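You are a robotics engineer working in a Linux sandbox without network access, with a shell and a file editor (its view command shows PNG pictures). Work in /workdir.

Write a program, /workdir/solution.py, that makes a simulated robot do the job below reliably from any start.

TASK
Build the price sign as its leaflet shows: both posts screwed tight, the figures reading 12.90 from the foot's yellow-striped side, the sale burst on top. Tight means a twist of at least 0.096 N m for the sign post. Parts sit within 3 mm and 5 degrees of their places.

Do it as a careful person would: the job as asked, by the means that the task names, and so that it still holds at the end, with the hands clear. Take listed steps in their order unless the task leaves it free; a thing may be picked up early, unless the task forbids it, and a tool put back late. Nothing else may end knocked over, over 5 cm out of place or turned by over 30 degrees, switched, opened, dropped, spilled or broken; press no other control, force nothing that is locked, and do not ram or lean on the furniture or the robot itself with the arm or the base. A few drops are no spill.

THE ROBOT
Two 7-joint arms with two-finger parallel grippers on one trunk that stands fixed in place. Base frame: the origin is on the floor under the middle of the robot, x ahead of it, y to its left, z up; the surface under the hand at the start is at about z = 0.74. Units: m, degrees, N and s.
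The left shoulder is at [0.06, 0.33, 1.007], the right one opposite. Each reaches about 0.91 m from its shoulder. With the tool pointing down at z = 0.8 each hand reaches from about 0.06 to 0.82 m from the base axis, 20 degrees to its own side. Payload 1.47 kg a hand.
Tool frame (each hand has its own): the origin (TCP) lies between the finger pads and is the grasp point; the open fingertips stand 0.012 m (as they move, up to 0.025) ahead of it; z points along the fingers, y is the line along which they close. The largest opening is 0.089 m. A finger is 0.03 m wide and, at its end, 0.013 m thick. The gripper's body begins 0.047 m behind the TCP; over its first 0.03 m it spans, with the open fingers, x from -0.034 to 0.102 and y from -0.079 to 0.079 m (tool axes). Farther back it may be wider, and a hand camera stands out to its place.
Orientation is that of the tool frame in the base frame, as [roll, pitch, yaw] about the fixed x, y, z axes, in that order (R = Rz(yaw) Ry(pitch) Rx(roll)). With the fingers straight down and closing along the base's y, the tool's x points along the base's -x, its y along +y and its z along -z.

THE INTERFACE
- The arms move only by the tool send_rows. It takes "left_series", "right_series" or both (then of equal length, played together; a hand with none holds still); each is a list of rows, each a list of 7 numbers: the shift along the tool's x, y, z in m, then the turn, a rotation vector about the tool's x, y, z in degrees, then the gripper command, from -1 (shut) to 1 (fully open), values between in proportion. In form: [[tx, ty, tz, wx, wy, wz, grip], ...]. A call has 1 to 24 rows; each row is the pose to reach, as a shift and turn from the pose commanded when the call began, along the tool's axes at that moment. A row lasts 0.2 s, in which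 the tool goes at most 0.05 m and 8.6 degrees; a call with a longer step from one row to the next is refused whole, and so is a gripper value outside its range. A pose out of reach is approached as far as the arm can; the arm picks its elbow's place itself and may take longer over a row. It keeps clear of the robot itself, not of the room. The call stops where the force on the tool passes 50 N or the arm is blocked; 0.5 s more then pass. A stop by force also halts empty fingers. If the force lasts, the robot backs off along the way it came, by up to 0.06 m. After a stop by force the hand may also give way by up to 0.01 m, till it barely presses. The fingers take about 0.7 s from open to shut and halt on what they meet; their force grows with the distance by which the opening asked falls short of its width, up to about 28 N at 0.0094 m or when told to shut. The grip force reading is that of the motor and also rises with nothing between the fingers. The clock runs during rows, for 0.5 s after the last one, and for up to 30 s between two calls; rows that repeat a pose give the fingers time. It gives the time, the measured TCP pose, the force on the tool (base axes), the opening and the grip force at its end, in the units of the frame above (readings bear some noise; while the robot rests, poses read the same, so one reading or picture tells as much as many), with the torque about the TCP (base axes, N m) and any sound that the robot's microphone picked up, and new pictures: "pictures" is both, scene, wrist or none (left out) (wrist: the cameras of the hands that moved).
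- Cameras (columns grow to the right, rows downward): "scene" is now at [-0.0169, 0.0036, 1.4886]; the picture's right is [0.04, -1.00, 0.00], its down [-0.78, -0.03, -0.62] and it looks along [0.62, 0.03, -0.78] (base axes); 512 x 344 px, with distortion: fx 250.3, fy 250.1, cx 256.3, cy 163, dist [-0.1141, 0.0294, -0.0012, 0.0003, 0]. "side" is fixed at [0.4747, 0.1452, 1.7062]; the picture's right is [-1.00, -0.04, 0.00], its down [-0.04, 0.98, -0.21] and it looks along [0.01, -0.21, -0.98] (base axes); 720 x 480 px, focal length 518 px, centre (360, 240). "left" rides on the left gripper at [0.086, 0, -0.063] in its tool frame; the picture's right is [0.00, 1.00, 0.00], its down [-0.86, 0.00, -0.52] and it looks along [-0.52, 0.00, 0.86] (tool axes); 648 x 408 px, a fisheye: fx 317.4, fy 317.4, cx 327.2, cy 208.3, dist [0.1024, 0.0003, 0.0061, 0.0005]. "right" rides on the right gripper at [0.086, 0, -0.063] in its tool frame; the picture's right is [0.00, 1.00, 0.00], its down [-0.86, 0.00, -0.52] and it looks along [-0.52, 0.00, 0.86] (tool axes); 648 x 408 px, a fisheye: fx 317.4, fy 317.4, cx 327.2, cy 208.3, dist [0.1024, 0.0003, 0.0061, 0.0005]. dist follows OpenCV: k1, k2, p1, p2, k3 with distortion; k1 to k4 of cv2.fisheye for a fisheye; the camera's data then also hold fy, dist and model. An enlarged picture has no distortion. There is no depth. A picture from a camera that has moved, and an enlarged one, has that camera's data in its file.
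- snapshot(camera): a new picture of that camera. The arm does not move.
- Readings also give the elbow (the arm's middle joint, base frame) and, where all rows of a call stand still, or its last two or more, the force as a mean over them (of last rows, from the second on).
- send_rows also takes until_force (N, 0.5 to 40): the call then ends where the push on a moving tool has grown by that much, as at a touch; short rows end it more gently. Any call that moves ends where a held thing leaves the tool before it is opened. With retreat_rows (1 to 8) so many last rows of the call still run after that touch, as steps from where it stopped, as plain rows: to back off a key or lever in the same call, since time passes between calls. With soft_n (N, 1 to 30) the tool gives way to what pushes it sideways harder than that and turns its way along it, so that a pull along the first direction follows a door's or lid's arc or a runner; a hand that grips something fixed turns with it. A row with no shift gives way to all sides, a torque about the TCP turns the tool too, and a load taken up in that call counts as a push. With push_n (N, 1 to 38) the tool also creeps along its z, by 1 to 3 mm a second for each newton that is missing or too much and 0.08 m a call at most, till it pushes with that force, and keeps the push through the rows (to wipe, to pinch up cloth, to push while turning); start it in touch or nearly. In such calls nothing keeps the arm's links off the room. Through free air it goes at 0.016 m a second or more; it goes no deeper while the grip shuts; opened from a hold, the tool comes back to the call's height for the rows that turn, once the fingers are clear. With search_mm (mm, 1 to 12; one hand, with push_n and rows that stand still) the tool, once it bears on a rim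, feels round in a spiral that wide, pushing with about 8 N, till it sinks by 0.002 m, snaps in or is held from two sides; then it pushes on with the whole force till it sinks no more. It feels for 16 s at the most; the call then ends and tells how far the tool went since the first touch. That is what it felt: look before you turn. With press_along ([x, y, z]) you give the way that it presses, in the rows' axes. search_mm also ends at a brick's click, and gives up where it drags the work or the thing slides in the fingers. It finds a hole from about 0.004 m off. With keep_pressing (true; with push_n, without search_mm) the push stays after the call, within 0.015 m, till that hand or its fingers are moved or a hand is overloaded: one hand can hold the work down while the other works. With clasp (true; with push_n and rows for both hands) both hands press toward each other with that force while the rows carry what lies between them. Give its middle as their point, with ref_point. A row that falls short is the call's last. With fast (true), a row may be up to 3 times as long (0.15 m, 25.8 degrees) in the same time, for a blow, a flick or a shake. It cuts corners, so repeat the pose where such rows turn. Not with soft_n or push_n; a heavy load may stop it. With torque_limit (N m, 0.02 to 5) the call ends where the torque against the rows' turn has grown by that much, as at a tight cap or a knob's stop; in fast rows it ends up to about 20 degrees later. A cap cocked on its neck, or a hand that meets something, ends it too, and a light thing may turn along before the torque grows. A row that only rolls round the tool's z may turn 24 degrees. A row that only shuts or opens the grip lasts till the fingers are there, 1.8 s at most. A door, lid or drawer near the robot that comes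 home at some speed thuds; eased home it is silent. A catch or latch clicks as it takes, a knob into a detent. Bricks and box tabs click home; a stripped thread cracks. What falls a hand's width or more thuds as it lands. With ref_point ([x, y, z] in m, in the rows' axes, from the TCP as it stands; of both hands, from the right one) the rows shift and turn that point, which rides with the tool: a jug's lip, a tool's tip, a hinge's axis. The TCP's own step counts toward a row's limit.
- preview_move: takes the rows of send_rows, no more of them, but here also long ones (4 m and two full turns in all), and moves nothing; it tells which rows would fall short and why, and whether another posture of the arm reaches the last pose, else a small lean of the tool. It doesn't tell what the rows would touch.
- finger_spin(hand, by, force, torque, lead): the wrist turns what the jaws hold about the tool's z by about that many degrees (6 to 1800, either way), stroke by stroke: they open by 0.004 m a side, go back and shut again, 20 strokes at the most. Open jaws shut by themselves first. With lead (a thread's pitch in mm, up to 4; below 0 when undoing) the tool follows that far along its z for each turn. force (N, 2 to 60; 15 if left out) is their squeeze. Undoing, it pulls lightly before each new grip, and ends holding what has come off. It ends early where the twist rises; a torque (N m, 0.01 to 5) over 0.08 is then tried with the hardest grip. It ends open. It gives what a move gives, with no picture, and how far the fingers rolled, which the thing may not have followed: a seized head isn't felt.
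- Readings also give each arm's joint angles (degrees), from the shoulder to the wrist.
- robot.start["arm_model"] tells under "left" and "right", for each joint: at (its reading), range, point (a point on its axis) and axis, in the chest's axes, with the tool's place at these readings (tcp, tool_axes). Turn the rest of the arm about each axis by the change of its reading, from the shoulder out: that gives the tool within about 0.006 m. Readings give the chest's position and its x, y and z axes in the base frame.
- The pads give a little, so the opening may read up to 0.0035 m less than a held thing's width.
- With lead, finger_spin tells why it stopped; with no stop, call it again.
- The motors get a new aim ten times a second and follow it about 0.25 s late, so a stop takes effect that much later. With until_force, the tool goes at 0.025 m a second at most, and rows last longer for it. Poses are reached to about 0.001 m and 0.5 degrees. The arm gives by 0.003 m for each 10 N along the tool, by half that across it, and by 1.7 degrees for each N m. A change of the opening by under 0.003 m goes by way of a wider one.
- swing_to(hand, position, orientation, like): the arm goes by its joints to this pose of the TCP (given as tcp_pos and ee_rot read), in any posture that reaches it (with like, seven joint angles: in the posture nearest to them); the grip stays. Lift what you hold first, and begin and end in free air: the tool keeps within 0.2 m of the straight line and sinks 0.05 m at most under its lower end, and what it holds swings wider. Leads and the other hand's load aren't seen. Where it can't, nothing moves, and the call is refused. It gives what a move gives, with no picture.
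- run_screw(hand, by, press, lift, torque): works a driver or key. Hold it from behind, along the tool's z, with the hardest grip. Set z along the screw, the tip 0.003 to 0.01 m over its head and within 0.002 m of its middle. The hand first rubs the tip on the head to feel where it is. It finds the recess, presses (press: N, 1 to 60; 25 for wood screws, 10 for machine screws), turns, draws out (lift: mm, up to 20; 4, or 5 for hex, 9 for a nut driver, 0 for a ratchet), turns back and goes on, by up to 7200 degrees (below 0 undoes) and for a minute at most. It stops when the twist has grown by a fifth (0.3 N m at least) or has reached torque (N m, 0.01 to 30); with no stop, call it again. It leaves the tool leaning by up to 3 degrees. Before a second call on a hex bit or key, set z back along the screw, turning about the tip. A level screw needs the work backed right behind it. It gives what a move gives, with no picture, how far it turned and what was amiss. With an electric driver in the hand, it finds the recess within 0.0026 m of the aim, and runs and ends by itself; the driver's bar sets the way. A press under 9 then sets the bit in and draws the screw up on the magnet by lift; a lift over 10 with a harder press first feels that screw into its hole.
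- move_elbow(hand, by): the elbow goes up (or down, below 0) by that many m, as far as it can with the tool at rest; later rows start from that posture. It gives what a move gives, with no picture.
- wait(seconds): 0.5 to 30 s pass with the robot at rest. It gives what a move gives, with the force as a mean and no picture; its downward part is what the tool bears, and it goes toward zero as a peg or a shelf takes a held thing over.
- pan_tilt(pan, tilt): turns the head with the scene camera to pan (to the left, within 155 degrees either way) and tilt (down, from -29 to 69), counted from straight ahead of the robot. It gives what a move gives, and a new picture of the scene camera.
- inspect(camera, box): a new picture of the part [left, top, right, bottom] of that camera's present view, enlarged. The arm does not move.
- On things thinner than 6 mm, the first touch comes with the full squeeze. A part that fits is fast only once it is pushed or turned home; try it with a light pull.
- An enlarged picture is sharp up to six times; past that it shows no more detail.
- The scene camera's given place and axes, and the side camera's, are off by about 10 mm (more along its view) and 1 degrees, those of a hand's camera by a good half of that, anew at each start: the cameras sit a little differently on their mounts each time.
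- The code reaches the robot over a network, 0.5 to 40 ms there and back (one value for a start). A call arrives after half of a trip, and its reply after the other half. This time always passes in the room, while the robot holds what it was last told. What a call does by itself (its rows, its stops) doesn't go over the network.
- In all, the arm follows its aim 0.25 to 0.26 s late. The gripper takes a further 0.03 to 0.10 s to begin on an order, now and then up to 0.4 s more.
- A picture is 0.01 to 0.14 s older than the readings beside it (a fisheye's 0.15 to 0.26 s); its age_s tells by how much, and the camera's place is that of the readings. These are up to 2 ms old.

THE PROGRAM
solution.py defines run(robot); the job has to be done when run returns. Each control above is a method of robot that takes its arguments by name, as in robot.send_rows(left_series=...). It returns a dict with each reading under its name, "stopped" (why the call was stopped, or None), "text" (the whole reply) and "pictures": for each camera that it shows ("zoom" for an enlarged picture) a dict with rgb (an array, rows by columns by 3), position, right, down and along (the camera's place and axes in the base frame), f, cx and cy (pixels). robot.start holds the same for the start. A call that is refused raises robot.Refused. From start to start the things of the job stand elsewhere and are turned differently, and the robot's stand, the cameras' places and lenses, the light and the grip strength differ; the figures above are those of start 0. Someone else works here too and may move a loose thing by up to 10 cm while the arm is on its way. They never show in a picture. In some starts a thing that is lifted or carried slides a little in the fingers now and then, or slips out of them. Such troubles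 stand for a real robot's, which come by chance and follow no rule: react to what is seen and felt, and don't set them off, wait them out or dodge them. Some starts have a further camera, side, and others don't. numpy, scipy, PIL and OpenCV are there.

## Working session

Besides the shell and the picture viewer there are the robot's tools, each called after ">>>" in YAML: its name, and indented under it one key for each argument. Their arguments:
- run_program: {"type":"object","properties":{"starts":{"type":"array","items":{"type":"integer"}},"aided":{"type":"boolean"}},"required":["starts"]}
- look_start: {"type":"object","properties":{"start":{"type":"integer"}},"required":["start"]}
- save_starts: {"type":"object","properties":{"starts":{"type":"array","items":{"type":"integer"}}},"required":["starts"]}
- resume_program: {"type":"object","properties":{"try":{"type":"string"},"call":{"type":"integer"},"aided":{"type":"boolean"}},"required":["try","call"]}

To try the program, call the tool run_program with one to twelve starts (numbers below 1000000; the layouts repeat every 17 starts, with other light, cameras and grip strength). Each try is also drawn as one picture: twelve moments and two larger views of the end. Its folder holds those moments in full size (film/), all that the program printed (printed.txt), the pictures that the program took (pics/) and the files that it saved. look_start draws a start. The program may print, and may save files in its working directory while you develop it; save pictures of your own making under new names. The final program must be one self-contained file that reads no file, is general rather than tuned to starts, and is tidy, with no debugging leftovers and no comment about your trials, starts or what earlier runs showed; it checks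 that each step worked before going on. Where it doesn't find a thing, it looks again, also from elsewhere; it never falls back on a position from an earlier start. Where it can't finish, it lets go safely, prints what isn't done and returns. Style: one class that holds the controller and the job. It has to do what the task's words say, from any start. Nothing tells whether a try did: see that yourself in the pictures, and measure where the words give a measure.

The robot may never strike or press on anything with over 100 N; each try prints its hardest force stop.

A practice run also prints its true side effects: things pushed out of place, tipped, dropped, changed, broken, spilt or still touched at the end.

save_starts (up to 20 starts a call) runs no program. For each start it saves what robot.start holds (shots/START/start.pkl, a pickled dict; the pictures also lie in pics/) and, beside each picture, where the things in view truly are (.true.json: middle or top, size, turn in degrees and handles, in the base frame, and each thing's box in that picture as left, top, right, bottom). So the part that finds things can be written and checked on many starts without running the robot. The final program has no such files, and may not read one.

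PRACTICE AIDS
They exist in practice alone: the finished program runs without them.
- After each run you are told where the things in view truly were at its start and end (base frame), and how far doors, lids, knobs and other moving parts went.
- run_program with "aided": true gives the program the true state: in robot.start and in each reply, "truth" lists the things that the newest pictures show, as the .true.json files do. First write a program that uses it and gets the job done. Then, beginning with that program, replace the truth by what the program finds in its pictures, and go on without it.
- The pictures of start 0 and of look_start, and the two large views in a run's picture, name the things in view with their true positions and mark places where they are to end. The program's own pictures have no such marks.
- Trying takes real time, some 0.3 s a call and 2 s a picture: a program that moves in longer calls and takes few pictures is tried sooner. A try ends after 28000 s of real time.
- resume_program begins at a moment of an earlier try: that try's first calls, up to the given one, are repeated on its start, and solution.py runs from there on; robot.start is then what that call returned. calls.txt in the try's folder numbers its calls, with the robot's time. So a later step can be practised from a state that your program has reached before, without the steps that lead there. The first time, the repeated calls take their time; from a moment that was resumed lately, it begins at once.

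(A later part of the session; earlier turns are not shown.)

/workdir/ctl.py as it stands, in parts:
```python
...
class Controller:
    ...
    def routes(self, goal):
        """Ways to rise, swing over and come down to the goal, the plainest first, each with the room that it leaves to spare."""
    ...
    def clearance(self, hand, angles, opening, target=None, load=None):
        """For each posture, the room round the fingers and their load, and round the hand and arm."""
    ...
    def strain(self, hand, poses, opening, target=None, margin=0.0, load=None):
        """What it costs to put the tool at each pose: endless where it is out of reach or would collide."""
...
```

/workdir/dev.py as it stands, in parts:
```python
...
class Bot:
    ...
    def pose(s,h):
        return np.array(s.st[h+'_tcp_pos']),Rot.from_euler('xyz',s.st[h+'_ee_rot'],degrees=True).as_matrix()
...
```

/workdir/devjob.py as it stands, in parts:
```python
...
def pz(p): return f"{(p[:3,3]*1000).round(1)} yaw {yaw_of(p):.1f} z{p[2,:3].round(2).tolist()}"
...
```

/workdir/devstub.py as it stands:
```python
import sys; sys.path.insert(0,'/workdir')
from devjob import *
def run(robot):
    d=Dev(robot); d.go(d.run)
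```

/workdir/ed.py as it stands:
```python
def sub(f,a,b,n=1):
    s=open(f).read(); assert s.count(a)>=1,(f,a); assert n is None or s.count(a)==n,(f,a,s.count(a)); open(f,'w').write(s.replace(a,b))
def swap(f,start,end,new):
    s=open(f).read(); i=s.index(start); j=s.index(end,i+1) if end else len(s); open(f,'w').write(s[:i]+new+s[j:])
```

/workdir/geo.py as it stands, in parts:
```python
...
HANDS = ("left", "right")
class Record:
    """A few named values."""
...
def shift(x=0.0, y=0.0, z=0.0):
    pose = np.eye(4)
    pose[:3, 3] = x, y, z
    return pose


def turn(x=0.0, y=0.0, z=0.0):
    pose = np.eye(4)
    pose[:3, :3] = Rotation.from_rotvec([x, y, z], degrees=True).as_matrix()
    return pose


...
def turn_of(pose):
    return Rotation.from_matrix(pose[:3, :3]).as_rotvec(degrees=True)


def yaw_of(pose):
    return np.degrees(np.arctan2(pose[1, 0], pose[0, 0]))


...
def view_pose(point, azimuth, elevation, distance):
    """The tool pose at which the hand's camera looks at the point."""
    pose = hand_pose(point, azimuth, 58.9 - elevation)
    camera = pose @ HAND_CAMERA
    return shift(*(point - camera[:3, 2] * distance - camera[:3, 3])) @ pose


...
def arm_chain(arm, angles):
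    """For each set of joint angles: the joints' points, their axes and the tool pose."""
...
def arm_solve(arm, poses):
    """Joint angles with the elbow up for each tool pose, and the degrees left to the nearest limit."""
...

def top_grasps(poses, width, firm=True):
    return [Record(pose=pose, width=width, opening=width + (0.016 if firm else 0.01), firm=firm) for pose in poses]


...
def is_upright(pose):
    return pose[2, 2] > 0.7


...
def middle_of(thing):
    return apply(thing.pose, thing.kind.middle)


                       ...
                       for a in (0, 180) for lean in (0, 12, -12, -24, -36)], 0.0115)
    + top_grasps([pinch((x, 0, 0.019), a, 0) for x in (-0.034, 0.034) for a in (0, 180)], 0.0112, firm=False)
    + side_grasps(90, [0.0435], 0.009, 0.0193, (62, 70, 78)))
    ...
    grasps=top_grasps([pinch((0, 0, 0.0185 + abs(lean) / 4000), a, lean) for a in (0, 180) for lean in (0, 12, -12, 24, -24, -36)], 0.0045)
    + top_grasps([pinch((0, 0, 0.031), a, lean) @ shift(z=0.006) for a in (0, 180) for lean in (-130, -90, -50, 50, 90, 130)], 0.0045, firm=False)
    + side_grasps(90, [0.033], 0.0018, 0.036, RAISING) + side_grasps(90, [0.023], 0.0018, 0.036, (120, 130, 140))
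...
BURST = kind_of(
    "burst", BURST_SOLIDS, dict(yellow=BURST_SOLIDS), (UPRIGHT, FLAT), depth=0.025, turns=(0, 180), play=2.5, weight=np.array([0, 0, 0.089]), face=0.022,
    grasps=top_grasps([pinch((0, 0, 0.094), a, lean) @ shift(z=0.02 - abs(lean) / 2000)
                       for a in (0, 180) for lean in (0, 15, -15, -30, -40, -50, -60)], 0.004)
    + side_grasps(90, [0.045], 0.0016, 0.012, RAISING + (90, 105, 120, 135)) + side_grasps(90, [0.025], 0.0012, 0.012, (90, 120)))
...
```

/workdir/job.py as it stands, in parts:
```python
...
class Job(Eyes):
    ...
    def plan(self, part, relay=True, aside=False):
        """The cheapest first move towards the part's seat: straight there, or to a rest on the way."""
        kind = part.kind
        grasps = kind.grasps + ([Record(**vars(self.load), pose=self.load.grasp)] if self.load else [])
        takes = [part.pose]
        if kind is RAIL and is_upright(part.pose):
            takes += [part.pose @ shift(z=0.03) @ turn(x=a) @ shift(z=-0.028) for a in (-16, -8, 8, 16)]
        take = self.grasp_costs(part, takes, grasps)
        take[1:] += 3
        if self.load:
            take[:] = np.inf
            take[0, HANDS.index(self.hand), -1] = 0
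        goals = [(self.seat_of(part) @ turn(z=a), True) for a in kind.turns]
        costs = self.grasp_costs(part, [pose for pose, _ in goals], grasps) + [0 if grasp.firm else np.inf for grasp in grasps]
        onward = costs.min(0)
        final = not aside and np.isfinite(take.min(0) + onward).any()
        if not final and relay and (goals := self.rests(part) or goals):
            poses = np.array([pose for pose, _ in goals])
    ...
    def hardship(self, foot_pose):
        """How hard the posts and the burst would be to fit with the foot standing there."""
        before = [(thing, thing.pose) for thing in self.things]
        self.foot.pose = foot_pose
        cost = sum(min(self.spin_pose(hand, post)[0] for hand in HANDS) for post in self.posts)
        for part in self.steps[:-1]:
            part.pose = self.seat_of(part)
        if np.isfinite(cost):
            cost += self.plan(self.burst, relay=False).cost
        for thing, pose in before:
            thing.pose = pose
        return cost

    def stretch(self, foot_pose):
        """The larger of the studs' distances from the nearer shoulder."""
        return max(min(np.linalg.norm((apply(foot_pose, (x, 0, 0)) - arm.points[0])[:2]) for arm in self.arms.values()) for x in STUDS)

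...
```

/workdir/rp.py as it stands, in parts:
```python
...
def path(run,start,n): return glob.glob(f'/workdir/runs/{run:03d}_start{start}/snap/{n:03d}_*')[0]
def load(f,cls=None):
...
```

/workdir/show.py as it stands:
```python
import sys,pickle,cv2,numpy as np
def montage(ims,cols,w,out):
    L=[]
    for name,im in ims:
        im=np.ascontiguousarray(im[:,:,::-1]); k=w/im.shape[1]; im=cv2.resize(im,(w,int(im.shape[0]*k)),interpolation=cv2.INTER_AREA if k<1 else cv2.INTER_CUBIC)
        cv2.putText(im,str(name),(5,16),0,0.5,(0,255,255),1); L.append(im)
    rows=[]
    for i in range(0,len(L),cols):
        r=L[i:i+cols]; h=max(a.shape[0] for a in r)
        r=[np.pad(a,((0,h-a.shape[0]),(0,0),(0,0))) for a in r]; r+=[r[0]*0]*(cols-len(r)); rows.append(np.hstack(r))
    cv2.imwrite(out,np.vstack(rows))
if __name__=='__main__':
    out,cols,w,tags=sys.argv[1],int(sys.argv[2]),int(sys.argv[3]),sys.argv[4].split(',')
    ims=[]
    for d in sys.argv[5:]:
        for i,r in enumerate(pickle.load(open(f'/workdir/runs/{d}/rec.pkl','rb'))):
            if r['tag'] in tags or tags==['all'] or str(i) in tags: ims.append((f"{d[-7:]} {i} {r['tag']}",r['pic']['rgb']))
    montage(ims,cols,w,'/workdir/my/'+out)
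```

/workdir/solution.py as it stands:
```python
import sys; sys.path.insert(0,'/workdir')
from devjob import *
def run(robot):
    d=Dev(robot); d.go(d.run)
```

```bash
cd /workdir && cat > t6.py <<'E'
from rp import *
j,t,vs=load(path(27,58,42))
b=j.burst; arm=j.arms['right']
print(arm.range.T)
for a in range(0,60,5):
    q=np.array([[30,40,-20,a,0,60,0.]]); p=arm_chain(arm,q)[0][0]; print(a,(np.linalg.norm(p[5]-p[1])*1000).round(1),end='; ')
print()
for tilt in (0,2.3,-2.3):
  b.lost=True; pose=b.pose@turn(x=tilt); print('tilt',tilt)
  for g in b.kind.grasps[:14]:
    T=np.array([pose@g.pose,shift(z=.055)@pose@g.pose]); an,sp=arm_solve(arm,T)
    print(pz(T[0]),sp,an[:,3],(np.array(j.clearance('right',an,g.opening))*1000).ravel())
E
python t6.py
```

```text
[[-175. -116. -175.   -3. -175.  -95. -175.]
 [ 175.  118.  175.  181.  175.  178.  175.]]
0 636.0; 5 641.0; 10 644.7; 15 647.3; 20 648.6; 25 648.7; 30 647.6; 35 645.2; 40 641.7; 45 636.9; 50 630.9; 55 623.7; 
tilt 0
[ 782.2 -101.7  847. ] yaw 135.0 z[0.0, 0.0, -1.0] [-1. -1.] [30. 30.] [-69.563 -42.055 -26.565  -6.219]
[780.  -99.4 854.1] yaw 135.0 z[-0.26, 0.0, -0.97] [-1. -1.] [30. 30.] [16.896 38.165 20.098 44.534]
[ 784.5 -104.   854.1] yaw 135.0 z[0.26, 0.0, -0.97] [-1. -1.] [30. 30.] [-94.579 -52.877 -57.79  -21.44 ]
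[ 789.3 -108.8  859.3] yaw 135.0 z[0.5, 0.0, -0.87] [-1. -1.] [30. 30.] [-109.383  -69.791  -98.178  -60.686]
[ 793.6 -113.1  861.2] yaw 135.0 z[0.64, 0.0, -0.77] [-1. -1.] [30. 30.] [-125.507  -86.024 -128.542  -90.3  ]
[ 798.5 -118.   861.3] yaw 135.0 z[0.77, 0.0, -0.64] [-1. -1.] [30. 30.] [-143.115 -103.591 -160.011 -121.554]
[ 803.7 -123.1  859.5] yaw 135.0 z[0.87, 0.0, -0.5] [-1. -1.] [30. 30.] [-161.356 -121.82  -191.91  -153.589]
[ 782.2 -101.7  847. ] yaw -45.0 z[0.0, 0.0, -1.0] [-1. -1.] [30. 30.] [-69.573 -42.067 -26.575  -6.507]
[ 784.5 -104.   854.1] yaw -45.0 z[-0.26, 0.0, -0.97] [-1. -1.] [30. 30.] [ -94.585  -52.881 -103.879  -73.489]
[780.  -99.4 854.1] yaw -45.0 z[0.26, 0.0, -0.97] [-1. -1.] [30. 30.] [16.866 38.158 37.858 58.192]
[775.2 -94.6 859.3] yaw -45.0 z[0.5, 0.0, -0.87] [9.951 3.447] [47.951 41.447] [ 57.158 104.163  22.196  66.51 ]
[770.9 -90.3 861.2] yaw -45.0 z[0.64, 0.0, -0.77] [18.244 15.067] [56.244 53.067] [59.4   95.651  0.761 47.368]
[766.  -85.4 861.3] yaw -45.0 z[0.77, 0.0, -0.64] [22.507 21.168] [60.507 59.168] [ 60.713  86.303 -17.009  27.226]
[760.8 -80.3 859.5] yaw -45.0 z[0.87, 0.0, -0.5] [24.16  24.345] [62.16  62.345] [ 60.97   76.611 -19.028   6.485]
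tilt 2.3
[785.1 -98.9 846.9] yaw 135.0 z[0.0, -0.04, -1.0] [-1. -1.] [30. 30.] [-92.297 -64.019 -64.464 -58.281]
[783.  -96.4 854. ] yaw 135.6 z[-0.26, -0.04, -0.97] [-1. -1.] [30. 30.] [-22.698  -0.345  -7.349  23.184]
[ 787.5 -101.   854. ] yaw 134.4 z[0.26, -0.04, -0.97] [-1. -1.] [30. 30.] [-98.478 -54.046 -71.742 -38.124]
[ 792.5 -105.6  859.2] yaw 133.7 z[0.5, -0.04, -0.87] [-1. -1.] [30. 30.] [-113.754  -74.262 -108.06   -70.39 ]
[ 796.8 -109.9  861.1] yaw 133.1 z[0.64, -0.04, -0.77] [-1. -1.] [30. 30.] [-129.762  -90.572 -136.336  -98.337]
[ 801.7 -114.7  861.2] yaw 132.2 z[0.77, -0.04, -0.64] [-1. -1.] [30. 30.] [-146.799 -107.651 -166.16  -128.116]
[ 806.8 -120.   859.4] yaw 131.0 z[0.87, -0.04, -0.5] [-1. -1.] [30. 30.] [-164.356 -125.204 -196.675 -158.774]
[785.1 -98.9 846.9] yaw -45.0 z[0.0, 0.04, -1.0] [-1. -1.] [30. 30.] [-92.312 -64.037 -64.479 -65.285]
[ 787.5 -101.   854. ] yaw -45.6 z[-0.26, 0.04, -0.97] [-1. -1.] [30. 30.] [ -98.484  -54.049 -123.68   -91.662]
[783.  -96.4 854. ] yaw -44.4 z[0.26, 0.04, -0.97] [-1. -1.] [30. 30.] [-22.707  -0.357  -7.359  23.155]
[778.3 -91.5 859.2] yaw -43.7 z[0.5, 0.04, -0.87] [-3.563 -1.   ] [34.437 30.   ] [56.899 73.425 21.448 41.641]
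[774.1 -87.1 861.1] yaw -43.1 z[0.64, 0.04, -0.77] [10.545  6.199] [48.545 44.199] [59.139 95.878 -0.459 46.807]
[769.2 -82.2 861.2] yaw -42.3 z[0.77, 0.04, -0.64] [16.781 15.118] [54.781 53.118] [ 60.451  86.559 -20.327  26.543]
[764.  -77.1 859.4] yaw -41.0 z[0.87, 0.04, -0.5] [19.627 19.771] [57.627 57.771] [ 60.709  76.92  -24.13    5.626]
tilt -2.3
[ 779.4 -104.5  846.9] yaw 135.0 z[0.0, 0.04, -1.0] [-1. -1.] [30. 30.] [-25.624 -14.117   4.034  31.577]
[ 776.9 -102.4  854. ] yaw 134.4 z[-0.26, 0.04, -0.97] [-3.12 -1.  ] [34.88 30.  ] [52.484 62.901  2.936 24.944]
[ 781.5 -107.   854. ] yaw 135.6 z[0.26, 0.04, -0.97] [-1. -1.] [30. 30.] [-85.573 -46.314 -44.526 -12.354]
[ 786.2 -111.9  859.2] yaw 136.3 z[0.5, 0.04, -0.87] [-1. -1.] [30. 30.] [-103.778  -64.027  -87.185  -49.876]
[ 790.4 -116.3  861.1] yaw 136.9 z[0.64, 0.04, -0.77] [-1. -1.] [30. 30.] [-120.57   -80.755 -120.205  -81.726]
[ 795.3 -121.2  861.2] yaw 137.7 z[0.77, 0.04, -0.64] [-1. -1.] [30. 30.] [-139.091  -99.156 -153.684 -114.79 ]
[ 800.5 -126.3  859.4] yaw 139.0 z[0.87, 0.04, -0.5] [-1. -1.] [30. 30.] [-158.226 -118.28  -187.138 -148.368]
[ 779.4 -104.5  846.9] yaw -45.0 z[-0.0, -0.04, -1.0] [-1. -1.] [30. 30.] [-25.629 -14.125   4.007  31.568]
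[ 781.5 -107.   854. ] yaw -44.4 z[-0.26, -0.04, -0.97] [-1. -1.] [30. 30.] [-85.578 -46.319 -81.848 -52.865]
[ 776.9 -102.4  854. ] yaw -45.6 z[0.26, -0.04, -0.97] [-3.12 -1.  ] [34.88 30.  ] [52.481 62.894 53.972 71.485]
[772.  -97.8 859.2] yaw -46.3 z[0.5, -0.04, -0.87] [18.396 13.896] [56.396 51.896] [ 56.897 103.964  23.782  67.278]
[767.7 -93.5 861.1] yaw -46.9 z[0.64, -0.04, -0.77] [24.442 21.872] [62.442 59.872] [59.137 95.45   3.242 48.253]
[762.8 -88.7 861.2] yaw -47.8 z[0.77, -0.04, -0.64] [27.423 26.327] [65.423 64.327] [ 60.448  86.093 -12.06   28.303]
[757.6 -83.4 859.4] yaw -49.0 z[0.87, -0.04, -0.5] [28.183 28.422] [66.183 66.422] [ 60.705  76.376 -14.996   7.864]
```

```bash
cd /workdir && for d in runs/02[0-7]_*; do [ -f $d/log.txt ] || continue; awk -v d=$d '/PLACED/{n++} /not where it was/{print d, n+0, $0}' $d/log.txt; done | cut -c1-140 | head -40; cat > /tmp/e.py <<'E'
from ed import *
sub('job.py','''for a in (-16, -8, 8, 16)]
''','''for a in (-16, -8, 8, 16)]
        if kind is BURST and is_upright(part.pose):
            takes += [shift(*part.pose[:3, 3]) @ turn(z=yaw_of(part.pose)) @ turn(x=a * kind.play) for a in (-1, 0, 1)]
''')
sub('job.py','''        if np.isfinite(cost):
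            cost += self.plan''','''        self.burst.pose = shift(x=0.005) @ self.burst.pose
        if np.isfinite(cost):
            cost += self.plan''')
sub('geo.py','''def top_grasps(poses, width, firm=True):
    return [Record(pose=pose, width=width, opening=width + (0.016 if firm else 0.01), firm=firm) for pose in poses]''','''def top_grasps(poses, width, slack=0.016, firm=True):
    return [Record(pose=pose, width=width, opening=width + slack, firm=firm) for pose in poses]''')
sub('geo.py','0.0112, firm=False','0.0112, 0.01, firm=False')
sub('geo.py','0.0045, firm=False','0.0045, 0.01, firm=False')
sub('geo.py','(0, 15, -15, -30, -40, -50, -60)], 0.004)','(0, 15, -15, -23, -30, -35, -40, -50, -60)], 0.004, 0.026)')
E
PYTHONPATH=. python /tmp/e.py
cat > t6.py <<'E'
from rp import *
j,t,vs=load(path(27,58,42))
b=j.burst; b.pose=b.pose@turn(x=2.3)
m=j.plan(b,relay=False); print(m.cost,m.hand,turn_of(m.take))
for run,st in ((27,58),(27,64),(27,57),(27,59),(27,60),(27,61),(27,55),(27,56),(27,53),(27,54),(27,52)):
  try:
    fs=sorted(glob.glob(f'runs/{run:03d}_start{st}/snap/*exam_post*'))
    j,t,vs=load(fs[0]); t0=time.time(); print(st,j.hardship(j.foot.pose),j.stretch(j.foot.pose),time.time()-t0)
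  except IndexError: pass
E
python t6.py
```

```text
runs/021_start0 0 769 c622 [90] MISHAP the rail is not where it was
runs/021_start0 0 789 c636 [95] MISHAP the rail is not where it was
runs/021_start0 0 810 c650 [100] MISHAP the rail is not where it was
runs/021_start0 0 832 c664 [105] MISHAP the rail is not where it was
runs/021_start0 0 856 c678 [110] MISHAP the rail is not where it was
runs/021_start0 0 876 c692 [115] MISHAP the rail is not where it was
runs/021_start0 0 901 c706 [120] MISHAP the rail is not where it was
runs/021_start0 0 925 c720 [125] MISHAP the rail is not where it was
runs/021_start0 0 946 c734 [130] MISHAP the rail is not where it was
runs/021_start0 0 966 c748 [135] MISHAP the rail is not where it was
runs/021_start0 0 987 c762 [140] MISHAP the rail is not where it was
runs/027_start58 2 427 c237 [34] MISHAP the rail is not where it was
3.352868263505073 left [-0.  0. -0.]
58 3.3905736446255124 0.6794599350283016 0.13853907585144043
64 0.8168171382484523 0.6375354604853516 0.14554762840270996
57 2.2232240625879545 0.6561751095785515 0.1272273063659668
59 4.455739532297743 0.6916461229757381 0.11205601692199707
60 2.2536187580520712 0.5420537884940239 0.14006400108337402
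61 0.48442833206391345 0.6754429736109256 0.14158034324645996
55 3.8507549852770606 0.6929062477001646 0.126251220703125
56 2.280012248419566 0.6747447574388364 0.1403193473815918
53 0.5377197325205718 0.6398639260104622 0.12903428077697754
54 1.6000509931159854 0.6408398033721541 0.13925766944885254
52 4.2311729026292335 0.6898274857535265 0.12464284896850586
```

```bash
cd /workdir && for d in runs/01[5-9]_* runs/02[0-7]_*; do [ -f $d/log.txt ] || continue; awk -v d=$d '/PLACED/{n++} /exam [0-9]* (foot|rail)/ && / 3 share/ && !s[$6]++ {print d, n+0, $1,$4,$5,$6,$8,$12,$13,$14} /MISHAP/ && !/slipped|missed|in its place|not get/ && !m++ {print d, n+0, $0}' $d/log.txt; done | cut -c1-120 | head -70
```

```text
runs/016_start1 0 286 c151 [67] MISHAP the foot is not where it was
runs/016_start38 5 865 c450 [105] MISHAP the rail is not where it was
runs/016_start45 0 409 c184 [82] MISHAP the foot is not where it was
runs/016_start45 0 426 exam 16 foot False [648.2 110.2 740.
runs/018_start38 7 840 c428 [102] MISHAP the rail is not where it was
runs/018_start45 2 541 exam 19 rail True [520.1 75.7 750.8]
runs/018_start50 1 594 c269 [89] MISHAP the foot is not where it was
runs/018_start50 1 607 exam 20 foot False [632. 3.7 740.
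runs/018_start8 0 185 c95 [52] MISHAP row 1 steps farther than a row can; nothing moved
runs/021_start0 0 722 exam 25 rail True [450.8 -42.3 750.8]
runs/021_start0 0 769 c622 [90] MISHAP the rail is not where it was
runs/021_start2 0 496 exam 19 rail True [605. 135.4 756.
runs/021_start3 0 587 exam 22 rail True [633.1 -53.3 750.8]
runs/021_start8 0 408 exam 15 rail True [ 783.5 -172.4
runs/023_start38 0 226 exam 9 foot True [659.3 100.4 740.
runs/023_start39 2 407 exam 14 rail True [ 586. -100.8
runs/023_start4 0 45 c46 [4] MISHAP the pictures of the table disagree
runs/023_start41 0 158 exam 6 foot True [647.3 96. 740.
runs/023_start50 0 205 exam 9 foot True [613.6 -6. 740.
runs/023_start50 2 482 exam 16 rail True [609.6 -93.1 740.
runs/024_start10 0 39 c49 [6] MISHAP survey Mishap('the pictures of the table disagree')
runs/024_start14 0 81 c69 [10] MISHAP survey Mishap('the pictures of the table disagree')
runs/024_start15 0 41 c50 [6] MISHAP survey Mishap('the pictures of the table disagree')
runs/024_start19 0 71 c73 [10] MISHAP survey Mishap('the pictures of the table disagree')
runs/024_start20 0 37 c50 [7] MISHAP survey Mishap('the pictures of the table disagree')
runs/024_start21 0 44 c47 [6] MISHAP survey Mishap('the pictures of the table disagree')
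runs/024_start24 0 77 c69 [10] MISHAP survey Mishap('the pictures of the table disagree')
runs/024_start25 0 41 c49 [6] MISHAP survey Mishap('the pictures of the table disagree')
runs/024_start4 0 45 c46 [6] MISHAP survey Mishap('the pictures of the table disagree')
runs/024_start6 0 76 c71 [11] MISHAP survey Mishap('the pictures of the table disagree')
runs/024_start7 0 77 c69 [10] MISHAP survey Mishap('the pictures of the table disagree')
runs/024_start9 0 36 c47 [6] MISHAP survey Mishap('the pictures of the table disagree')
runs/026_start1003 0 110 c121 [21] MISHAP survey Mishap('the figures cannot be read')
runs/027_start52 0 193 exam 8 rail True [601.6 69. 740.
runs/027_start52 0 290 exam 14 foot True [652.1 111.5 740.
runs/027_start55 0 199 exam 8 rail True [700.4 -24.6 740.
runs/027_start55 0 276 exam 14 foot True [657.7 100.2 740.
runs/027_start58 0 164 exam 7 foot True [620.6 62.8 740.
runs/027_start58 2 427 c237 [34] MISHAP the rail is not where it was
runs/027_start58 2 454 exam 17 rail True [590.7 -85.2 740.
runs/027_start64 8 745 exam 42 foot False [572.6 58.6 740.
```

```bash
cd /workdir && cat > t5.py <<'E'
from rp import *
j,t,vs=load(path(27,64,41))
point=middle_of(j.foot)
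goal=view_pose(point,220,32,.21)
t0=time.time()
for r in j.routes(goal): print(r.first.rise,len(r.swings),r.last.rise,round(r.spare*1000),end=' | ')
print(time.time()-t0)
# how often is there no route to a feasible view pose
ways = np.array(list(product(range(0, 360, 20), (32, 47, 60, 72), (0, 0.07, 0.15))))
for h in HANDS:
  j.hand=h
  poses = np.array([view_pose(point, a, e, .21 + x) for a, e, x in ways])
  c=j.strain(h,poses,.089,margin=.025); out=[]
  for p in poses[np.isfinite(c)]:
    best=None
    for route in j.routes(p):
        if route.spare > (best.spare + 0.002 if best else 0):
            best = route
            if best.spare > 0.015: break
    out.append((best.first.rise,len(best.swings),best.last.rise) if best else None)
  import collections; print(h,collections.Counter(out))
E
python t5.py; cp devstub.py solution.py
```

```text
0 1 0 -22 | 0 1 0.04 -17 | 0.04 1 0 -22 | 0.04 1 0.04 -17 | 0.09 1 0 -21 | 0.09 1 0.04 -17 | 0.15 1 0 -19 | 0.15 1 0.04 -17 | 0 2 0 -18 | 0 2 0.04 -17 | 0.04 2 0 -19 | 0.04 2 0.04 -17 | 0.09 2 0 -19 | 0.09 2 0.04 -17 | 0.15 2 0 -19 | 0.15 2 0.04 -17 | 0 2 0 -18 | 0 2 0.04 -15 | 0.04 2 0 -19 | 0.04 2 0.04 -16 | 0.09 2 0 -19 | 0.09 2 0.04 -16 | 0.15 2 0 -19 | 0.15 2 0.04 -17 | 0.30469560623168945
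left Counter({(0, 1, 0): 62, (0, 1, 0.04): 6, (0, 1, 0.09): 1, (0, 1, 0.15): 1})
right Counter({(0, 1, 0): 39, (0, 1, 0.04): 8, (0, 1, 0.09): 4, (0.04, 1, 0.04): 3, None: 2, (0.04, 1, 0.09): 2, (0, 1, 0.15): 1, (0.04, 1, 0): 1, (0, 2, 0): 1})
```

>>> run_program:
  starts: [58,64,62,63,65,66,67,68,69,70,71,72]
  aided: true

```text
start 58: the program ran to its end; ended at 864 s after 520 calls; force stops 0; side effects: none; picture: runs/028_start58/film.png
truly, at the start (base frame, m): sign foot middle [0.676, 0.051, 0.754], turned -60.0 degrees; figure rail middle [0.551, -0.017, 0.759], turned -57.0 degrees; figure one tile middle [0.483, -0.078, 0.776], turned -45.0 degrees; figure two tile middle [0.625, -0.22, 0.776], turned -45.0 degrees; figure nine tile middle [0.436, -0.03, 0.776], turned -45.0 degrees; figure zero tile middle [0.53, -0.125, 0.776], turned -45.0 degrees; sale burst middle [0.784, -0.099, 0.812], turned -45.0 degrees; sign post middle [0.472, 0.139, 0.789], turned -45.0 degrees; sign post middle [0.528, 0.196, 0.789], turned -45.0 degrees; figure seven tile middle [0.578, -0.172, 0.776], turned -45.0 degrees; figure five tile middle [0.388, 0.017, 0.776], turned -45.0 degrees
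truly, at the end (base frame, m): sign foot middle [0.638, 0.091, 0.754], turned -56.0 degrees; figure rail middle [0.638, 0.092, 0.847], turned -56.0 degrees; figure one tile middle [0.594, 0.156, 0.87], turned -56.0 degrees; figure two tile middle [0.618, 0.119, 0.87], turned -56.0 degrees; figure nine tile middle [0.656, 0.062, 0.87], turned -56.0 degrees; figure zero tile middle [0.682, 0.027, 0.87], turned -56.0 degrees; sale burst middle [0.638, 0.092, 0.907], turned -56.0 degrees; sign post middle [0.604, 0.14, 0.799], turned 72.0 degrees; sign post middle [0.672, 0.042, 0.799], turned 71.0 degrees
truly, parts that move: pink tray left inner wall turns from 90 (shut) to 0 (open) degrees: 0 at the start, 0 to 0 on the way, 0 at the end; pink tray left wall top turns from 90 (shut) to 0 (open) degrees: 0 at the start, 0 to 0 on the way, 0 at the end; pink tray left front ear turns from 90 (shut) to 0 (open) degrees: 0 at the start, 0 to 0 on the way, 0 at the end; pink tray left outer wall turns from 90 (shut) to 0 (open) degrees: 0 at the start, 0 to 0 on the way, 0 at the end; pink tray left back ear turns from 90 (shut) to 0 (open) degrees: 0 at the start, 0 to 0 on the way, 0 at the end
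The sign is built.

start 64: the program ran to its end; ended at 813 s after 512 calls; force stops 0; side effects: none; picture: runs/028_start64/film.png
truly, at the start (base frame, m): sign foot middle [0.575, 0.06, 0.754], turned -50.0 degrees; figure rail middle [0.586, -0.132, 0.759], turned 144.0 degrees; figure one tile middle [0.412, -0.078, 0.776], turned -45.0 degrees; figure two tile middle [0.554, -0.22, 0.776], turned -45.0 degrees; figure nine tile middle [0.365, -0.03, 0.776], turned -45.0 degrees; figure zero tile middle [0.46, -0.125, 0.776], turned -45.0 degrees; sale burst middle [0.714, -0.099, 0.812], turned -45.0 degrees; sign post middle [0.401, 0.139, 0.789], turned -45.0 degrees; sign post middle [0.457, 0.196, 0.789], turned -45.0 degrees; figure five tile middle [0.318, 0.017, 0.776], turned -45.0 degrees; figure seven tile middle [0.507, -0.172, 0.776], turned -45.0 degrees; price sign leaflet middle [0.709, 0.204, 0.873], turned -36.0 degrees
truly, at the end (base frame, m): sign foot middle [0.574, 0.06, 0.754], turned -49.0 degrees; figure rail middle [0.574, 0.06, 0.847], turned -49.0 degrees; figure one tile middle [0.523, 0.119, 0.87], turned -50.0 degrees; figure two tile middle [0.551, 0.086, 0.87], turned -49.0 degrees; figure nine tile middle [0.596, 0.034, 0.87], turned -49.0 degrees; figure zero tile middle [0.625, 0.001, 0.87], turned -50.0 degrees; sale burst middle [0.573, 0.06, 0.907], turned -49.0 degrees; sign post middle [0.613, 0.014, 0.799], turned -102.0 degrees; sign post middle [0.535, 0.105, 0.799], turned 47.0 degrees; figure seven tile middle [0.507, -0.172, 0.776], turned -45.0 degrees
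truly, parts that move: pink tray left inner wall turns from 90 (shut) to 0 (open) degrees: 0 at the start, 0 to 0 on the way, 0 at the end; pink tray left wall top turns from 90 (shut) to 0 (open) degrees: 0 at the start, 0 to 0 on the way, 0 at the end; pink tray left front ear turns from 90 (shut) to 0 (open) degrees: 0 at the start, 0 to 0 on the way, 0 at the end; pink tray left outer wall turns from 90 (shut) to 0 (open) degrees: 0 at the start, 0 to 0 on the way, 0 at the end; pink tray left back ear turns from 90 (shut) to 0 (open) degrees: 0 at the start, 0 to 0 on the way, 0 at the end
The sign is built.

start 62: the program ran to its end; ended at 967 s after 566 calls; force stops 0; side effects: none; picture: runs/028_start62/film.png
truly, at the start (base frame, m): sign foot middle [0.689, 0.127, 0.754], turned 142.0 degrees; figure rail middle [0.645, 0.013, 0.759], turned 125.0 degrees; figure one tile middle [0.518, -0.042, 0.776], turned -45.0 degrees; figure two tile middle [0.661, -0.184, 0.776], turned -45.0 degrees; figure nine tile middle [0.471, 0.005, 0.776], turned -45.0 degrees; figure zero tile middle [0.566, -0.09, 0.776], turned -45.0 degrees; sale burst middle [0.82, -0.064, 0.812], turned -45.0 degrees; sign post middle [0.507, 0.175, 0.789], turned -45.0 degrees; sign post middle [0.564, 0.231, 0.789], turned -45.0 degrees; figure seven tile middle [0.613, -0.137, 0.776], turned -45.0 degrees; figure five tile middle [0.424, 0.052, 0.776], turned -45.0 degrees; price sign leaflet middle [0.818, 0.273, 0.873], turned -42.0 degrees
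truly, at the end (base frame, m): sign foot middle [0.641, 0.106, 0.754], turned 111.0 degrees; figure rail middle [0.641, 0.105, 0.847], turned -69.0 degrees; figure one tile middle [0.669, 0.032, 0.87], turned 111.0 degrees; figure two tile middle [0.653, 0.074, 0.87], turned 111.0 degrees; figure nine tile middle [0.629, 0.137, 0.87], turned 111.0 degrees; figure zero tile middle [0.613, 0.178, 0.87], turned 111.0 degrees; sale burst middle [0.642, 0.105, 0.907], turned -69.0 degrees; sign post middle [0.62, 0.162, 0.799], turned -156.0 degrees; sign post middle [0.662, 0.05, 0.799], turned -150.0 degrees
truly, parts that move: pink tray left inner wall turns from 90 (shut) to 0 (open) degrees: 0 at the start, 0 to 0 on the way, 0 at the end; pink tray left wall top turns from 90 (shut) to 0 (open) degrees: 0 at the start, 0 to 0 on the way, 0 at the end; pink tray left front ear turns from 90 (shut) to 0 (open) degrees: 0 at the start, 0 to 0 on the way, 0 at the end; pink tray left outer wall turns from 90 (shut) to 0 (open) degrees: 0 at the start, 0 to 0 on the way, 0 at the end; pink tray left back ear turns from 90 (shut) to 0 (open) degrees: 0 at the start, 0 to 0 on the way, 0 at the end
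The sign is built.

start 63: the program ran to its end; ended at 866 s after 531 calls; force stops 0; side effects: none; picture: runs/028_start63/film.png
truly, at the start (base frame, m): sign foot middle [0.628, 0.076, 0.754], turned 165.0 degrees; figure rail middle [0.76, -0.141, 0.759], turned -73.0 degrees; figure one tile middle [0.518, -0.042, 0.776], turned -45.0 degrees; figure two tile middle [0.661, -0.184, 0.776], turned -45.0 degrees; figure nine tile middle [0.471, 0.005, 0.776], turned -45.0 degrees; figure zero tile middle [0.566, -0.09, 0.776], turned -45.0 degrees; sale burst middle [0.82, -0.064, 0.812], turned -45.0 degrees; sign post middle [0.507, 0.175, 0.789], turned -45.0 degrees; sign post middle [0.564, 0.231, 0.789], turned -45.0 degrees; figure five tile middle [0.424, 0.052, 0.776], turned -45.0 degrees; figure seven tile middle [0.613, -0.137, 0.776], turned -45.0 degrees; price sign leaflet middle [0.814, 0.259, 0.873], turned -39.0 degrees
truly, at the end (base frame, m): sign foot middle [0.627, 0.077, 0.754], turned 164.0 degrees; figure rail middle [0.628, 0.076, 0.847], turned 164.0 degrees; figure one tile middle [0.703, 0.056, 0.87], turned 164.0 degrees; figure two tile middle [0.66, 0.067, 0.87], turned 165.0 degrees; figure nine tile middle [0.595, 0.085, 0.87], turned 164.0 degrees; figure zero tile middle [0.553, 0.098, 0.87], turned 164.0 degrees; sale burst middle [0.628, 0.076, 0.907], turned -15.0 degrees; sign post middle [0.57, 0.093, 0.799], turned 111.0 degrees; sign post middle [0.685, 0.06, 0.799], turned 109.0 degrees
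truly, parts that move: pink tray left inner wall turns from 90 (shut) to 0 (open) degrees: 0 at the start, 0 to 0 on the way, 0 at the end; pink tray left wall top turns from 90 (shut) to 0 (open) degrees: 0 at the start, 0 to 0 on the way, 0 at the end; pink tray left front ear turns from 90 (shut) to 0 (open) degrees: 0 at the start, 0 to 0 on the way, 0 at the end; pink tray left outer wall turns from 90 (shut) to 0 (open) degrees: 0 at the start, 0 to 0 on the way, 0 at the end; pink tray left back ear turns from 90 (shut) to 0 (open) degrees: 0 at the start, 0 to 0 on the way, 0 at the end; pink tray front wall turns from 90 (shut) to 0 (open) degrees: 0 at the start, 0 to 0 on the way, 0 at the end
The sign is built.

start 65: the program ran to its end; ended at 943 s after 567 calls; force stops 0; side effects: none; picture: runs/028_start65/film.png
truly, at the start (base frame, m): sign foot middle [0.662, 0.082, 0.754], turned -18.0 degrees; figure rail middle [0.644, -0.07, 0.759], turned 138.0 degrees; figure one tile middle [0.518, -0.042, 0.776], turned -45.0 degrees; figure two tile middle [0.661, -0.184, 0.776], turned -45.0 degrees; figure nine tile middle [0.471, 0.005, 0.776], turned -45.0 degrees; figure zero tile middle [0.566, -0.09, 0.776], turned -45.0 degrees; sale burst middle [0.82, -0.064, 0.812], turned -45.0 degrees; sign post middle [0.507, 0.175, 0.789], turned -45.0 degrees; sign post middle [0.564, 0.231, 0.789], turned -45.0 degrees; figure five tile middle [0.424, 0.052, 0.776], turned -45.0 degrees; figure seven tile middle [0.613, -0.137, 0.776], turned -45.0 degrees
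truly, at the end (base frame, m): sign foot middle [0.622, 0.081, 0.754], turned -11.0 degrees; figure rail middle [0.622, 0.081, 0.847], turned 170.0 degrees; figure one tile middle [0.545, 0.095, 0.87], turned -10.0 degrees; figure two tile middle [0.589, 0.087, 0.87], turned -10.0 degrees; figure nine tile middle [0.655, 0.075, 0.87], turned -10.0 degrees; figure zero tile middle [0.699, 0.066, 0.87], turned -10.0 degrees; sale burst middle [0.623, 0.083, 0.907], turned -10.0 degrees; sign post middle [0.681, 0.07, 0.799], turned -62.0 degrees; sign post middle [0.563, 0.092, 0.799], turned -58.0 degrees
truly, parts that move: pink tray left inner wall turns from 90 (shut) to 0 (open) degrees: 0 at the start, 0 to 0 on the way, 0 at the end; pink tray left wall top turns from 90 (shut) to 0 (open) degrees: 0 at the start, 0 to 0 on the way, 0 at the end; pink tray left front ear turns from 90 (shut) to 0 (open) degrees: 0 at the start, 0 to 0 on the way, 0 at the end; pink tray left outer wall turns from 90 (shut) to 0 (open) degrees: 0 at the start, 0 to 0 on the way, 0 at the end; pink tray left back ear turns from 90 (shut) to 0 (open) degrees: 0 at the start, 0 to 0 on the way, 0 at the end
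The sign is built.

start 66: the program ran to its end; ended at 1251 s after 793 calls; force stops 0; side effects: none; picture: runs/028_start66/film.png
truly, at the start (base frame, m): sign foot middle [0.616, 0.147, 0.754], turned 77.0 degrees; figure rail middle [0.697, -0.101, 0.759], turned 123.0 degrees; figure one tile middle [0.483, -0.007, 0.776], turned -45.0 degrees; figure two tile middle [0.625, -0.149, 0.776], turned -45.0 degrees; figure nine tile middle [0.436, 0.04, 0.776], turned -45.0 degrees; figure zero tile middle [0.53, -0.054, 0.776], turned -45.0 degrees; sale burst middle [0.784, -0.029, 0.812], turned -45.0 degrees; sign post middle [0.472, 0.21, 0.789], turned -45.0 degrees; sign post middle [0.528, 0.267, 0.789], turned -45.0 degrees; figure seven tile middle [0.578, -0.102, 0.776], turned -45.0 degrees; figure five tile middle [0.388, 0.088, 0.776], turned -45.0 degrees
truly, at the end (base frame, m): sign foot middle [0.613, 0.148, 0.754], turned 78.0 degrees; figure rail middle [0.613, 0.148, 0.847], turned 78.0 degrees; figure one tile middle [0.598, 0.072, 0.87], turned 79.0 degrees; figure two tile middle [0.607, 0.115, 0.87], turned 79.0 degrees; figure nine tile middle [0.622, 0.182, 0.87], turned 78.0 degrees; figure zero tile middle [0.631, 0.225, 0.87], turned 78.0 degrees; sale burst middle [0.612, 0.149, 0.907], turned 78.0 degrees; sign post middle [0.625, 0.207, 0.799], turned 25.0 degrees; sign post middle [0.601, 0.089, 0.799], turned -89.0 degrees; figure five tile middle [0.388, 0.088, 0.776], turned -45.0 degrees
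truly, parts that move: pink tray left inner wall turns from 90 (shut) to 0 (open) degrees: 0 at the start, 0 to 0 on the way, 0 at the end; pink tray left wall top turns from 90 (shut) to 0 (open) degrees: 0 at the start, 0 to 0 on the way, 0 at the end; pink tray left front ear turns from 90 (shut) to 0 (open) degrees: 0 at the start, 0 to 0 on the way, 0 at the end; pink tray left outer wall turns from 90 (shut) to 0 (open) degrees: 0 at the start, 0 to 0 on the way, 0 at the end; pink tray left back ear turns from 90 (shut) to 0 (open) degrees: 0 at the start, 0 to 0 on the way, 0 at the end; pink tray front wall turns from 90 (shut) to 0 (open) degrees: 0 at the start, 0 to 0 on the way, 0 at the end
The sign is built.

start 67: the program ran to its end; ended at 962 s after 590 calls; force stops 0; side effects: none; picture: runs/028_start67/film.png
truly, at the start (base frame, m): sign foot middle [0.712, 0.024, 0.754], turned -35.0 degrees; figure rail middle [0.632, -0.061, 0.759], turned -53.0 degrees; figure one tile middle [0.518, -0.113, 0.776], turned -45.0 degrees; figure two tile middle [0.66, -0.255, 0.776], turned -45.0 degrees; figure nine tile middle [0.471, -0.066, 0.776], turned -45.0 degrees; figure zero tile middle [0.566, -0.16, 0.776], turned -45.0 degrees; sale burst middle [0.82, -0.135, 0.812], turned -45.0 degrees; sign post middle [0.507, 0.104, 0.789], turned -45.0 degrees; sign post middle [0.564, 0.161, 0.789], turned -45.0 degrees; figure seven tile middle [0.613, -0.208, 0.776], turned -45.0 degrees; figure five tile middle [0.424, -0.018, 0.776], turned -45.0 degrees
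truly, at the end (base frame, m): sign foot middle [0.612, -0.007, 0.754], turned 0.0 degrees; figure rail middle [0.612, -0.007, 0.847], turned 0.0 degrees; figure one tile middle [0.535, -0.008, 0.87], turned 0.0 degrees; figure two tile middle [0.579, -0.008, 0.87], turned 0.0 degrees; figure nine tile middle [0.646, -0.007, 0.87], turned 1.0 degrees; figure zero tile middle [0.691, -0.007, 0.87], turned 1.0 degrees; sale burst middle [0.612, -0.008, 0.907], turned 1.0 degrees; sign post middle [0.672, -0.007, 0.799], turned -20.0 degrees; sign post middle [0.552, -0.007, 0.799], turned -51.0 degrees
truly, parts that move: pink tray left inner wall turns from 90 (shut) to 0 (open) degrees: 0 at the start, 0 to 0 on the way, 0 at the end; pink tray left wall top turns from 90 (shut) to 0 (open) degrees: 0 at the start, 0 to 0 on the way, 0 at the end; pink tray left front ear turns from 90 (shut) to 0 (open) degrees: 0 at the start, 0 to 0 on the way, 0 at the end; pink tray left outer wall turns from 90 (shut) to 0 (open) degrees: 0 at the start, 0 to 0 on the way, 0 at the end; pink tray left back ear turns from 90 (shut) to 0 (open) degrees: 0 at the start, 0 to 0 on the way, 0 at the end
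The sign is built.

start 68: the program ran to its end; ended at 836 s after 515 calls; force stops 0; side effects: none; picture: runs/028_start68/film.png
truly, at the start (base frame, m): sign foot middle [0.521, 0.07, 0.754], turned 167.0 degrees; figure rail middle [0.541, -0.136, 0.759], turned -46.0 degrees; figure one tile middle [0.412, -0.078, 0.776], turned -45.0 degrees; figure two tile middle [0.554, -0.22, 0.776], turned -45.0 degrees; figure nine tile middle [0.365, -0.03, 0.776], turned -45.0 degrees; figure zero tile middle [0.46, -0.125, 0.776], turned -45.0 degrees; sale burst middle [0.714, -0.099, 0.812], turned -45.0 degrees; sign post middle [0.401, 0.139, 0.789], turned -45.0 degrees; sign post middle [0.457, 0.196, 0.789], turned -45.0 degrees; figure seven tile middle [0.507, -0.172, 0.776], turned -45.0 degrees; figure five tile middle [0.318, 0.017, 0.776], turned -45.0 degrees; price sign leaflet middle [0.727, 0.207, 0.873], turned -47.0 degrees
truly, at the end (base frame, m): sign foot middle [0.521, 0.07, 0.754], turned 167.0 degrees; figure rail middle [0.52, 0.07, 0.847], turned -12.0 degrees; figure one tile middle [0.596, 0.054, 0.87], turned 168.0 degrees; figure two tile middle [0.553, 0.063, 0.87], turned 168.0 degrees; figure nine tile middle [0.487, 0.077, 0.87], turned 168.0 degrees; figure zero tile middle [0.444, 0.087, 0.87], turned 168.0 degrees; sale burst middle [0.52, 0.071, 0.907], turned -12.0 degrees; sign post middle [0.462, 0.083, 0.799], turned 115.0 degrees; sign post middle [0.579, 0.057, 0.799], turned 117.0 degrees; figure seven tile middle [0.508, -0.173, 0.776], turned -45.0 degrees
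truly, parts that move: pink tray left inner wall turns from 90 (shut) to 0 (open) degrees: 0 at the start, 0 to 0 on the way, 0 at the end; pink tray left wall top turns from 90 (shut) to 0 (open) degrees: 0 at the start, 0 to 0 on the way, 0 at the end; pink tray left front ear turns from 90 (shut) to 0 (open) degrees: 0 at the start, 0 to 0 on the way, 0 at the end; pink tray left outer wall turns from 90 (shut) to 0 (open) degrees: 0 at the start, 0 to 0 on the way, 0 at the end; pink tray left back ear turns from 90 (shut) to 0 (open) degrees: 0 at the start, 0 to 0 on the way, 0 at the end
The sign is built.

start 69: the program ran to its end; ended at 975 s after 571 calls; force stops 0; side effects: none; picture: runs/028_start69/film.png
truly, at the start (base frame, m): sign foot middle [0.718, 0.163, 0.754], turned -55.0 degrees; figure rail middle [0.605, 0.07, 0.759], turned 151.0 degrees; figure one tile middle [0.554, -0.007, 0.776], turned -45.0 degrees; figure two tile middle [0.696, -0.149, 0.776], turned -45.0 degrees; figure nine tile middle [0.506, 0.04, 0.776], turned -45.0 degrees; figure zero tile middle [0.601, -0.054, 0.776], turned -45.0 degrees; sale burst middle [0.855, -0.029, 0.812], turned -45.0 degrees; sign post middle [0.542, 0.21, 0.789], turned -45.0 degrees; sign post middle [0.599, 0.267, 0.789], turned -45.0 degrees; figure five tile middle [0.459, 0.088, 0.776], turned -45.0 degrees; figure seven tile middle [0.648, -0.102, 0.776], turned -45.0 degrees
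truly, at the end (base frame, m): sign foot middle [0.651, 0.111, 0.754], turned -7.0 degrees; figure rail middle [0.651, 0.111, 0.847], turned 173.0 degrees; figure one tile middle [0.574, 0.121, 0.87], turned -7.0 degrees; figure two tile middle [0.617, 0.115, 0.87], turned -7.0 degrees; figure nine tile middle [0.685, 0.107, 0.87], turned -7.0 degrees; figure zero tile middle [0.729, 0.101, 0.87], turned -7.0 degrees; sale burst middle [0.651, 0.111, 0.907], turned -7.0 degrees; sign post middle [0.71, 0.104, 0.799], turned -3.0 degrees; sign post middle [0.591, 0.119, 0.799], turned -60.0 degrees
truly, parts that move: pink tray left inner wall turns from 90 (shut) to 0 (open) degrees: 0 at the start, 0 to 0 on the way, 0 at the end; pink tray left wall top turns from 90 (shut) to 0 (open) degrees: 0 at the start, 0 to 0 on the way, 0 at the end; pink tray left front ear turns from 90 (shut) to 0 (open) degrees: 0 at the start, 0 to 0 on the way, 0 at the end; pink tray left outer wall turns from 90 (shut) to 0 (open) degrees: 0 at the start, 0 to 0 on the way, 0 at the end; pink tray left back ear turns from 90 (shut) to 0 (open) degrees: 0 at the start, 0 to 0 on the way, 0 at the end
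The sign is built.

start 70: the program ran to its end; ended at 830 s after 523 calls; force stops 0; side effects: none; picture: runs/028_start70/film.png
truly, at the start (base frame, m): sign foot middle [0.615, 0.15, 0.754], turned -38.0 degrees; figure rail middle [0.471, 0.038, 0.759], turned -49.0 degrees; figure one tile middle [0.412, -0.007, 0.776], turned -45.0 degrees; figure two tile middle [0.554, -0.149, 0.776], turned -45.0 degrees; figure nine tile middle [0.365, 0.04, 0.776], turned -45.0 degrees; figure zero tile middle [0.46, -0.054, 0.776], turned -45.0 degrees; sale burst middle [0.714, -0.029, 0.812], turned -45.0 degrees; sign post middle [0.401, 0.21, 0.789], turned -45.0 degrees; sign post middle [0.458, 0.267, 0.789], turned -45.0 degrees; figure seven tile middle [0.507, -0.102, 0.776], turned -45.0 degrees; figure five tile middle [0.318, 0.088, 0.776], turned -45.0 degrees
truly, at the end (base frame, m): sign foot middle [0.611, 0.15, 0.754], turned -39.0 degrees; figure rail middle [0.611, 0.151, 0.847], turned -38.0 degrees; figure one tile middle [0.55, 0.199, 0.87], turned -38.0 degrees; figure two tile middle [0.584, 0.172, 0.87], turned -38.0 degrees; figure nine tile middle [0.637, 0.13, 0.87], turned -38.0 degrees; figure zero tile middle [0.671, 0.101, 0.87], turned -38.0 degrees; sale burst middle [0.611, 0.151, 0.907], turned -38.0 degrees; sign post middle [0.658, 0.113, 0.799], turned 115.0 degrees; sign post middle [0.564, 0.188, 0.799], turned -91.0 degrees; figure five tile middle [0.318, 0.088, 0.776], turned -45.0 degrees
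truly, parts that move: pink tray left inner wall turns from 90 (shut) to 0 (open) degrees: 0 at the start, 0 to 0 on the way, 0 at the end; pink tray left wall top turns from 90 (shut) to 0 (open) degrees: 0 at the start, 0 to 0 on the way, 0 at the end; pink tray left front ear turns from 90 (shut) to 0 (open) degrees: 0 at the start, 0 to 0 on the way, 0 at the end; pink tray left outer wall turns from 90 (shut) to 0 (open) degrees: 0 at the start, 0 to 0 on the way, 0 at the end; pink tray left back ear turns from 90 (shut) to 0 (open) degrees: 0 at the start, 0 to 0 on the way, 0 at the end
The sign is built.

start 71: the program ran to its end; ended at 810 s after 515 calls; force stops 0; side effects: none; picture: runs/028_start71/film.png
truly, at the start (base frame, m): sign foot middle [0.606, 0.095, 0.754], turned -64.0 degrees; figure rail middle [0.635, -0.127, 0.759], turned 125.0 degrees; figure one tile middle [0.448, -0.042, 0.776], turned -45.0 degrees; figure two tile middle [0.59, -0.184, 0.776], turned -45.0 degrees; figure nine tile middle [0.4, 0.005, 0.776], turned -45.0 degrees; figure zero tile middle [0.495, -0.09, 0.776], turned -45.0 degrees; sale burst middle [0.749, -0.064, 0.812], turned -45.0 degrees; sign post middle [0.436, 0.175, 0.789], turned -45.0 degrees; sign post middle [0.493, 0.231, 0.789], turned -45.0 degrees; figure seven tile middle [0.542, -0.137, 0.776], turned -45.0 degrees; figure five tile middle [0.353, 0.052, 0.776], turned -45.0 degrees; price sign leaflet middle [0.761, 0.265, 0.873], turned -45.0 degrees
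truly, at the end (base frame, m): sign foot middle [0.605, 0.095, 0.754], turned -64.0 degrees; figure rail middle [0.605, 0.094, 0.847], turned -64.0 degrees; figure one tile middle [0.571, 0.164, 0.87], turned -64.0 degrees; figure two tile middle [0.59, 0.125, 0.87], turned -64.0 degrees; figure nine tile middle [0.62, 0.064, 0.87], turned -64.0 degrees; figure zero tile middle [0.64, 0.024, 0.87], turned -64.0 degrees; sale burst middle [0.604, 0.094, 0.907], turned -64.0 degrees; sign post middle [0.632, 0.041, 0.799], turned -116.0 degrees; sign post middle [0.579, 0.149, 0.799], turned -120.0 degrees; figure five tile middle [0.353, 0.052, 0.776], turned -45.0 degrees
truly, parts that move: pink tray left inner wall turns from 90 (shut) to 0 (open) degrees: 0 at the start, 0 to 0 on the way, 0 at the end; pink tray left wall top turns from 90 (shut) to 0 (open) degrees: 0 at the start, 0 to 0 on the way, 0 at the end; pink tray left outer wall turns from 90 (shut) to 0 (open) degrees: 0 at the start, 0 to 0 on the way, 0 at the end; pink tray left front ear turns from 90 (shut) to 0 (open) degrees: 0 at the start, 0 to 0 on the way, 0 at the end; pink tray left back ear turns from 90 (shut) to 0 (open) degrees: 0 at the start, 0 to 0 on the way, 0 at the end
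The sign is built.

start 72: the program ran to its end; ended at 925 s after 549 calls; force stops 0; side effects: none; picture: runs/028_start72/film.png
truly, at the start (base frame, m): sign foot middle [0.709, 0.167, 0.754], turned -37.0 degrees; figure rail middle [0.699, -0.025, 0.759], turned -67.0 degrees; figure one tile middle [0.554, -0.007, 0.776], turned -45.0 degrees; figure two tile middle [0.696, -0.149, 0.776], turned -45.0 degrees; figure nine tile middle [0.506, 0.04, 0.776], turned -45.0 degrees; figure zero tile middle [0.601, -0.054, 0.776], turned -45.0 degrees; sale burst middle [0.855, -0.029, 0.812], turned -45.0 degrees; sign post middle [0.542, 0.21, 0.789], turned -45.0 degrees; sign post middle [0.599, 0.267, 0.789], turned -45.0 degrees; figure seven tile middle [0.648, -0.102, 0.776], turned -45.0 degrees; figure five tile middle [0.459, 0.088, 0.776], turned -45.0 degrees
truly, at the end (base frame, m): sign foot middle [0.658, 0.1, 0.754], turned 9.0 degrees; figure rail middle [0.659, 0.1, 0.847], turned 10.0 degrees; figure one tile middle [0.582, 0.087, 0.87], turned 10.0 degrees; figure two tile middle [0.626, 0.094, 0.87], turned 10.0 degrees; figure nine tile middle [0.692, 0.106, 0.87], turned 10.0 degrees; figure zero tile middle [0.736, 0.112, 0.87], turned 10.0 degrees; sale burst middle [0.659, 0.1, 0.907], turned 10.0 degrees; sign post middle [0.718, 0.11, 0.799], turned 106.0 degrees; sign post middle [0.599, 0.09, 0.799], turned -40.0 degrees
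truly, parts that move: pink tray left inner wall turns from 90 (shut) to 0 (open) degrees: 0 at the start, 0 to 0 on the way, 0 at the end; pink tray left wall top turns from 90 (shut) to 0 (open) degrees: 0 at the start, 0 to 0 on the way, 0 at the end; pink tray left front ear turns from 90 (shut) to 0 (open) degrees: 0 at the start, 0 to 0 on the way, 0 at the end; pink tray left outer wall turns from 90 (shut) to 0 (open) degrees: 0 at the start, 0 to 0 on the way, 0 at the end; pink tray left back ear turns from 90 (shut) to 0 (open) degrees: 0 at the start, 0 to 0 on the way, 0 at the end
The sign is built.
```

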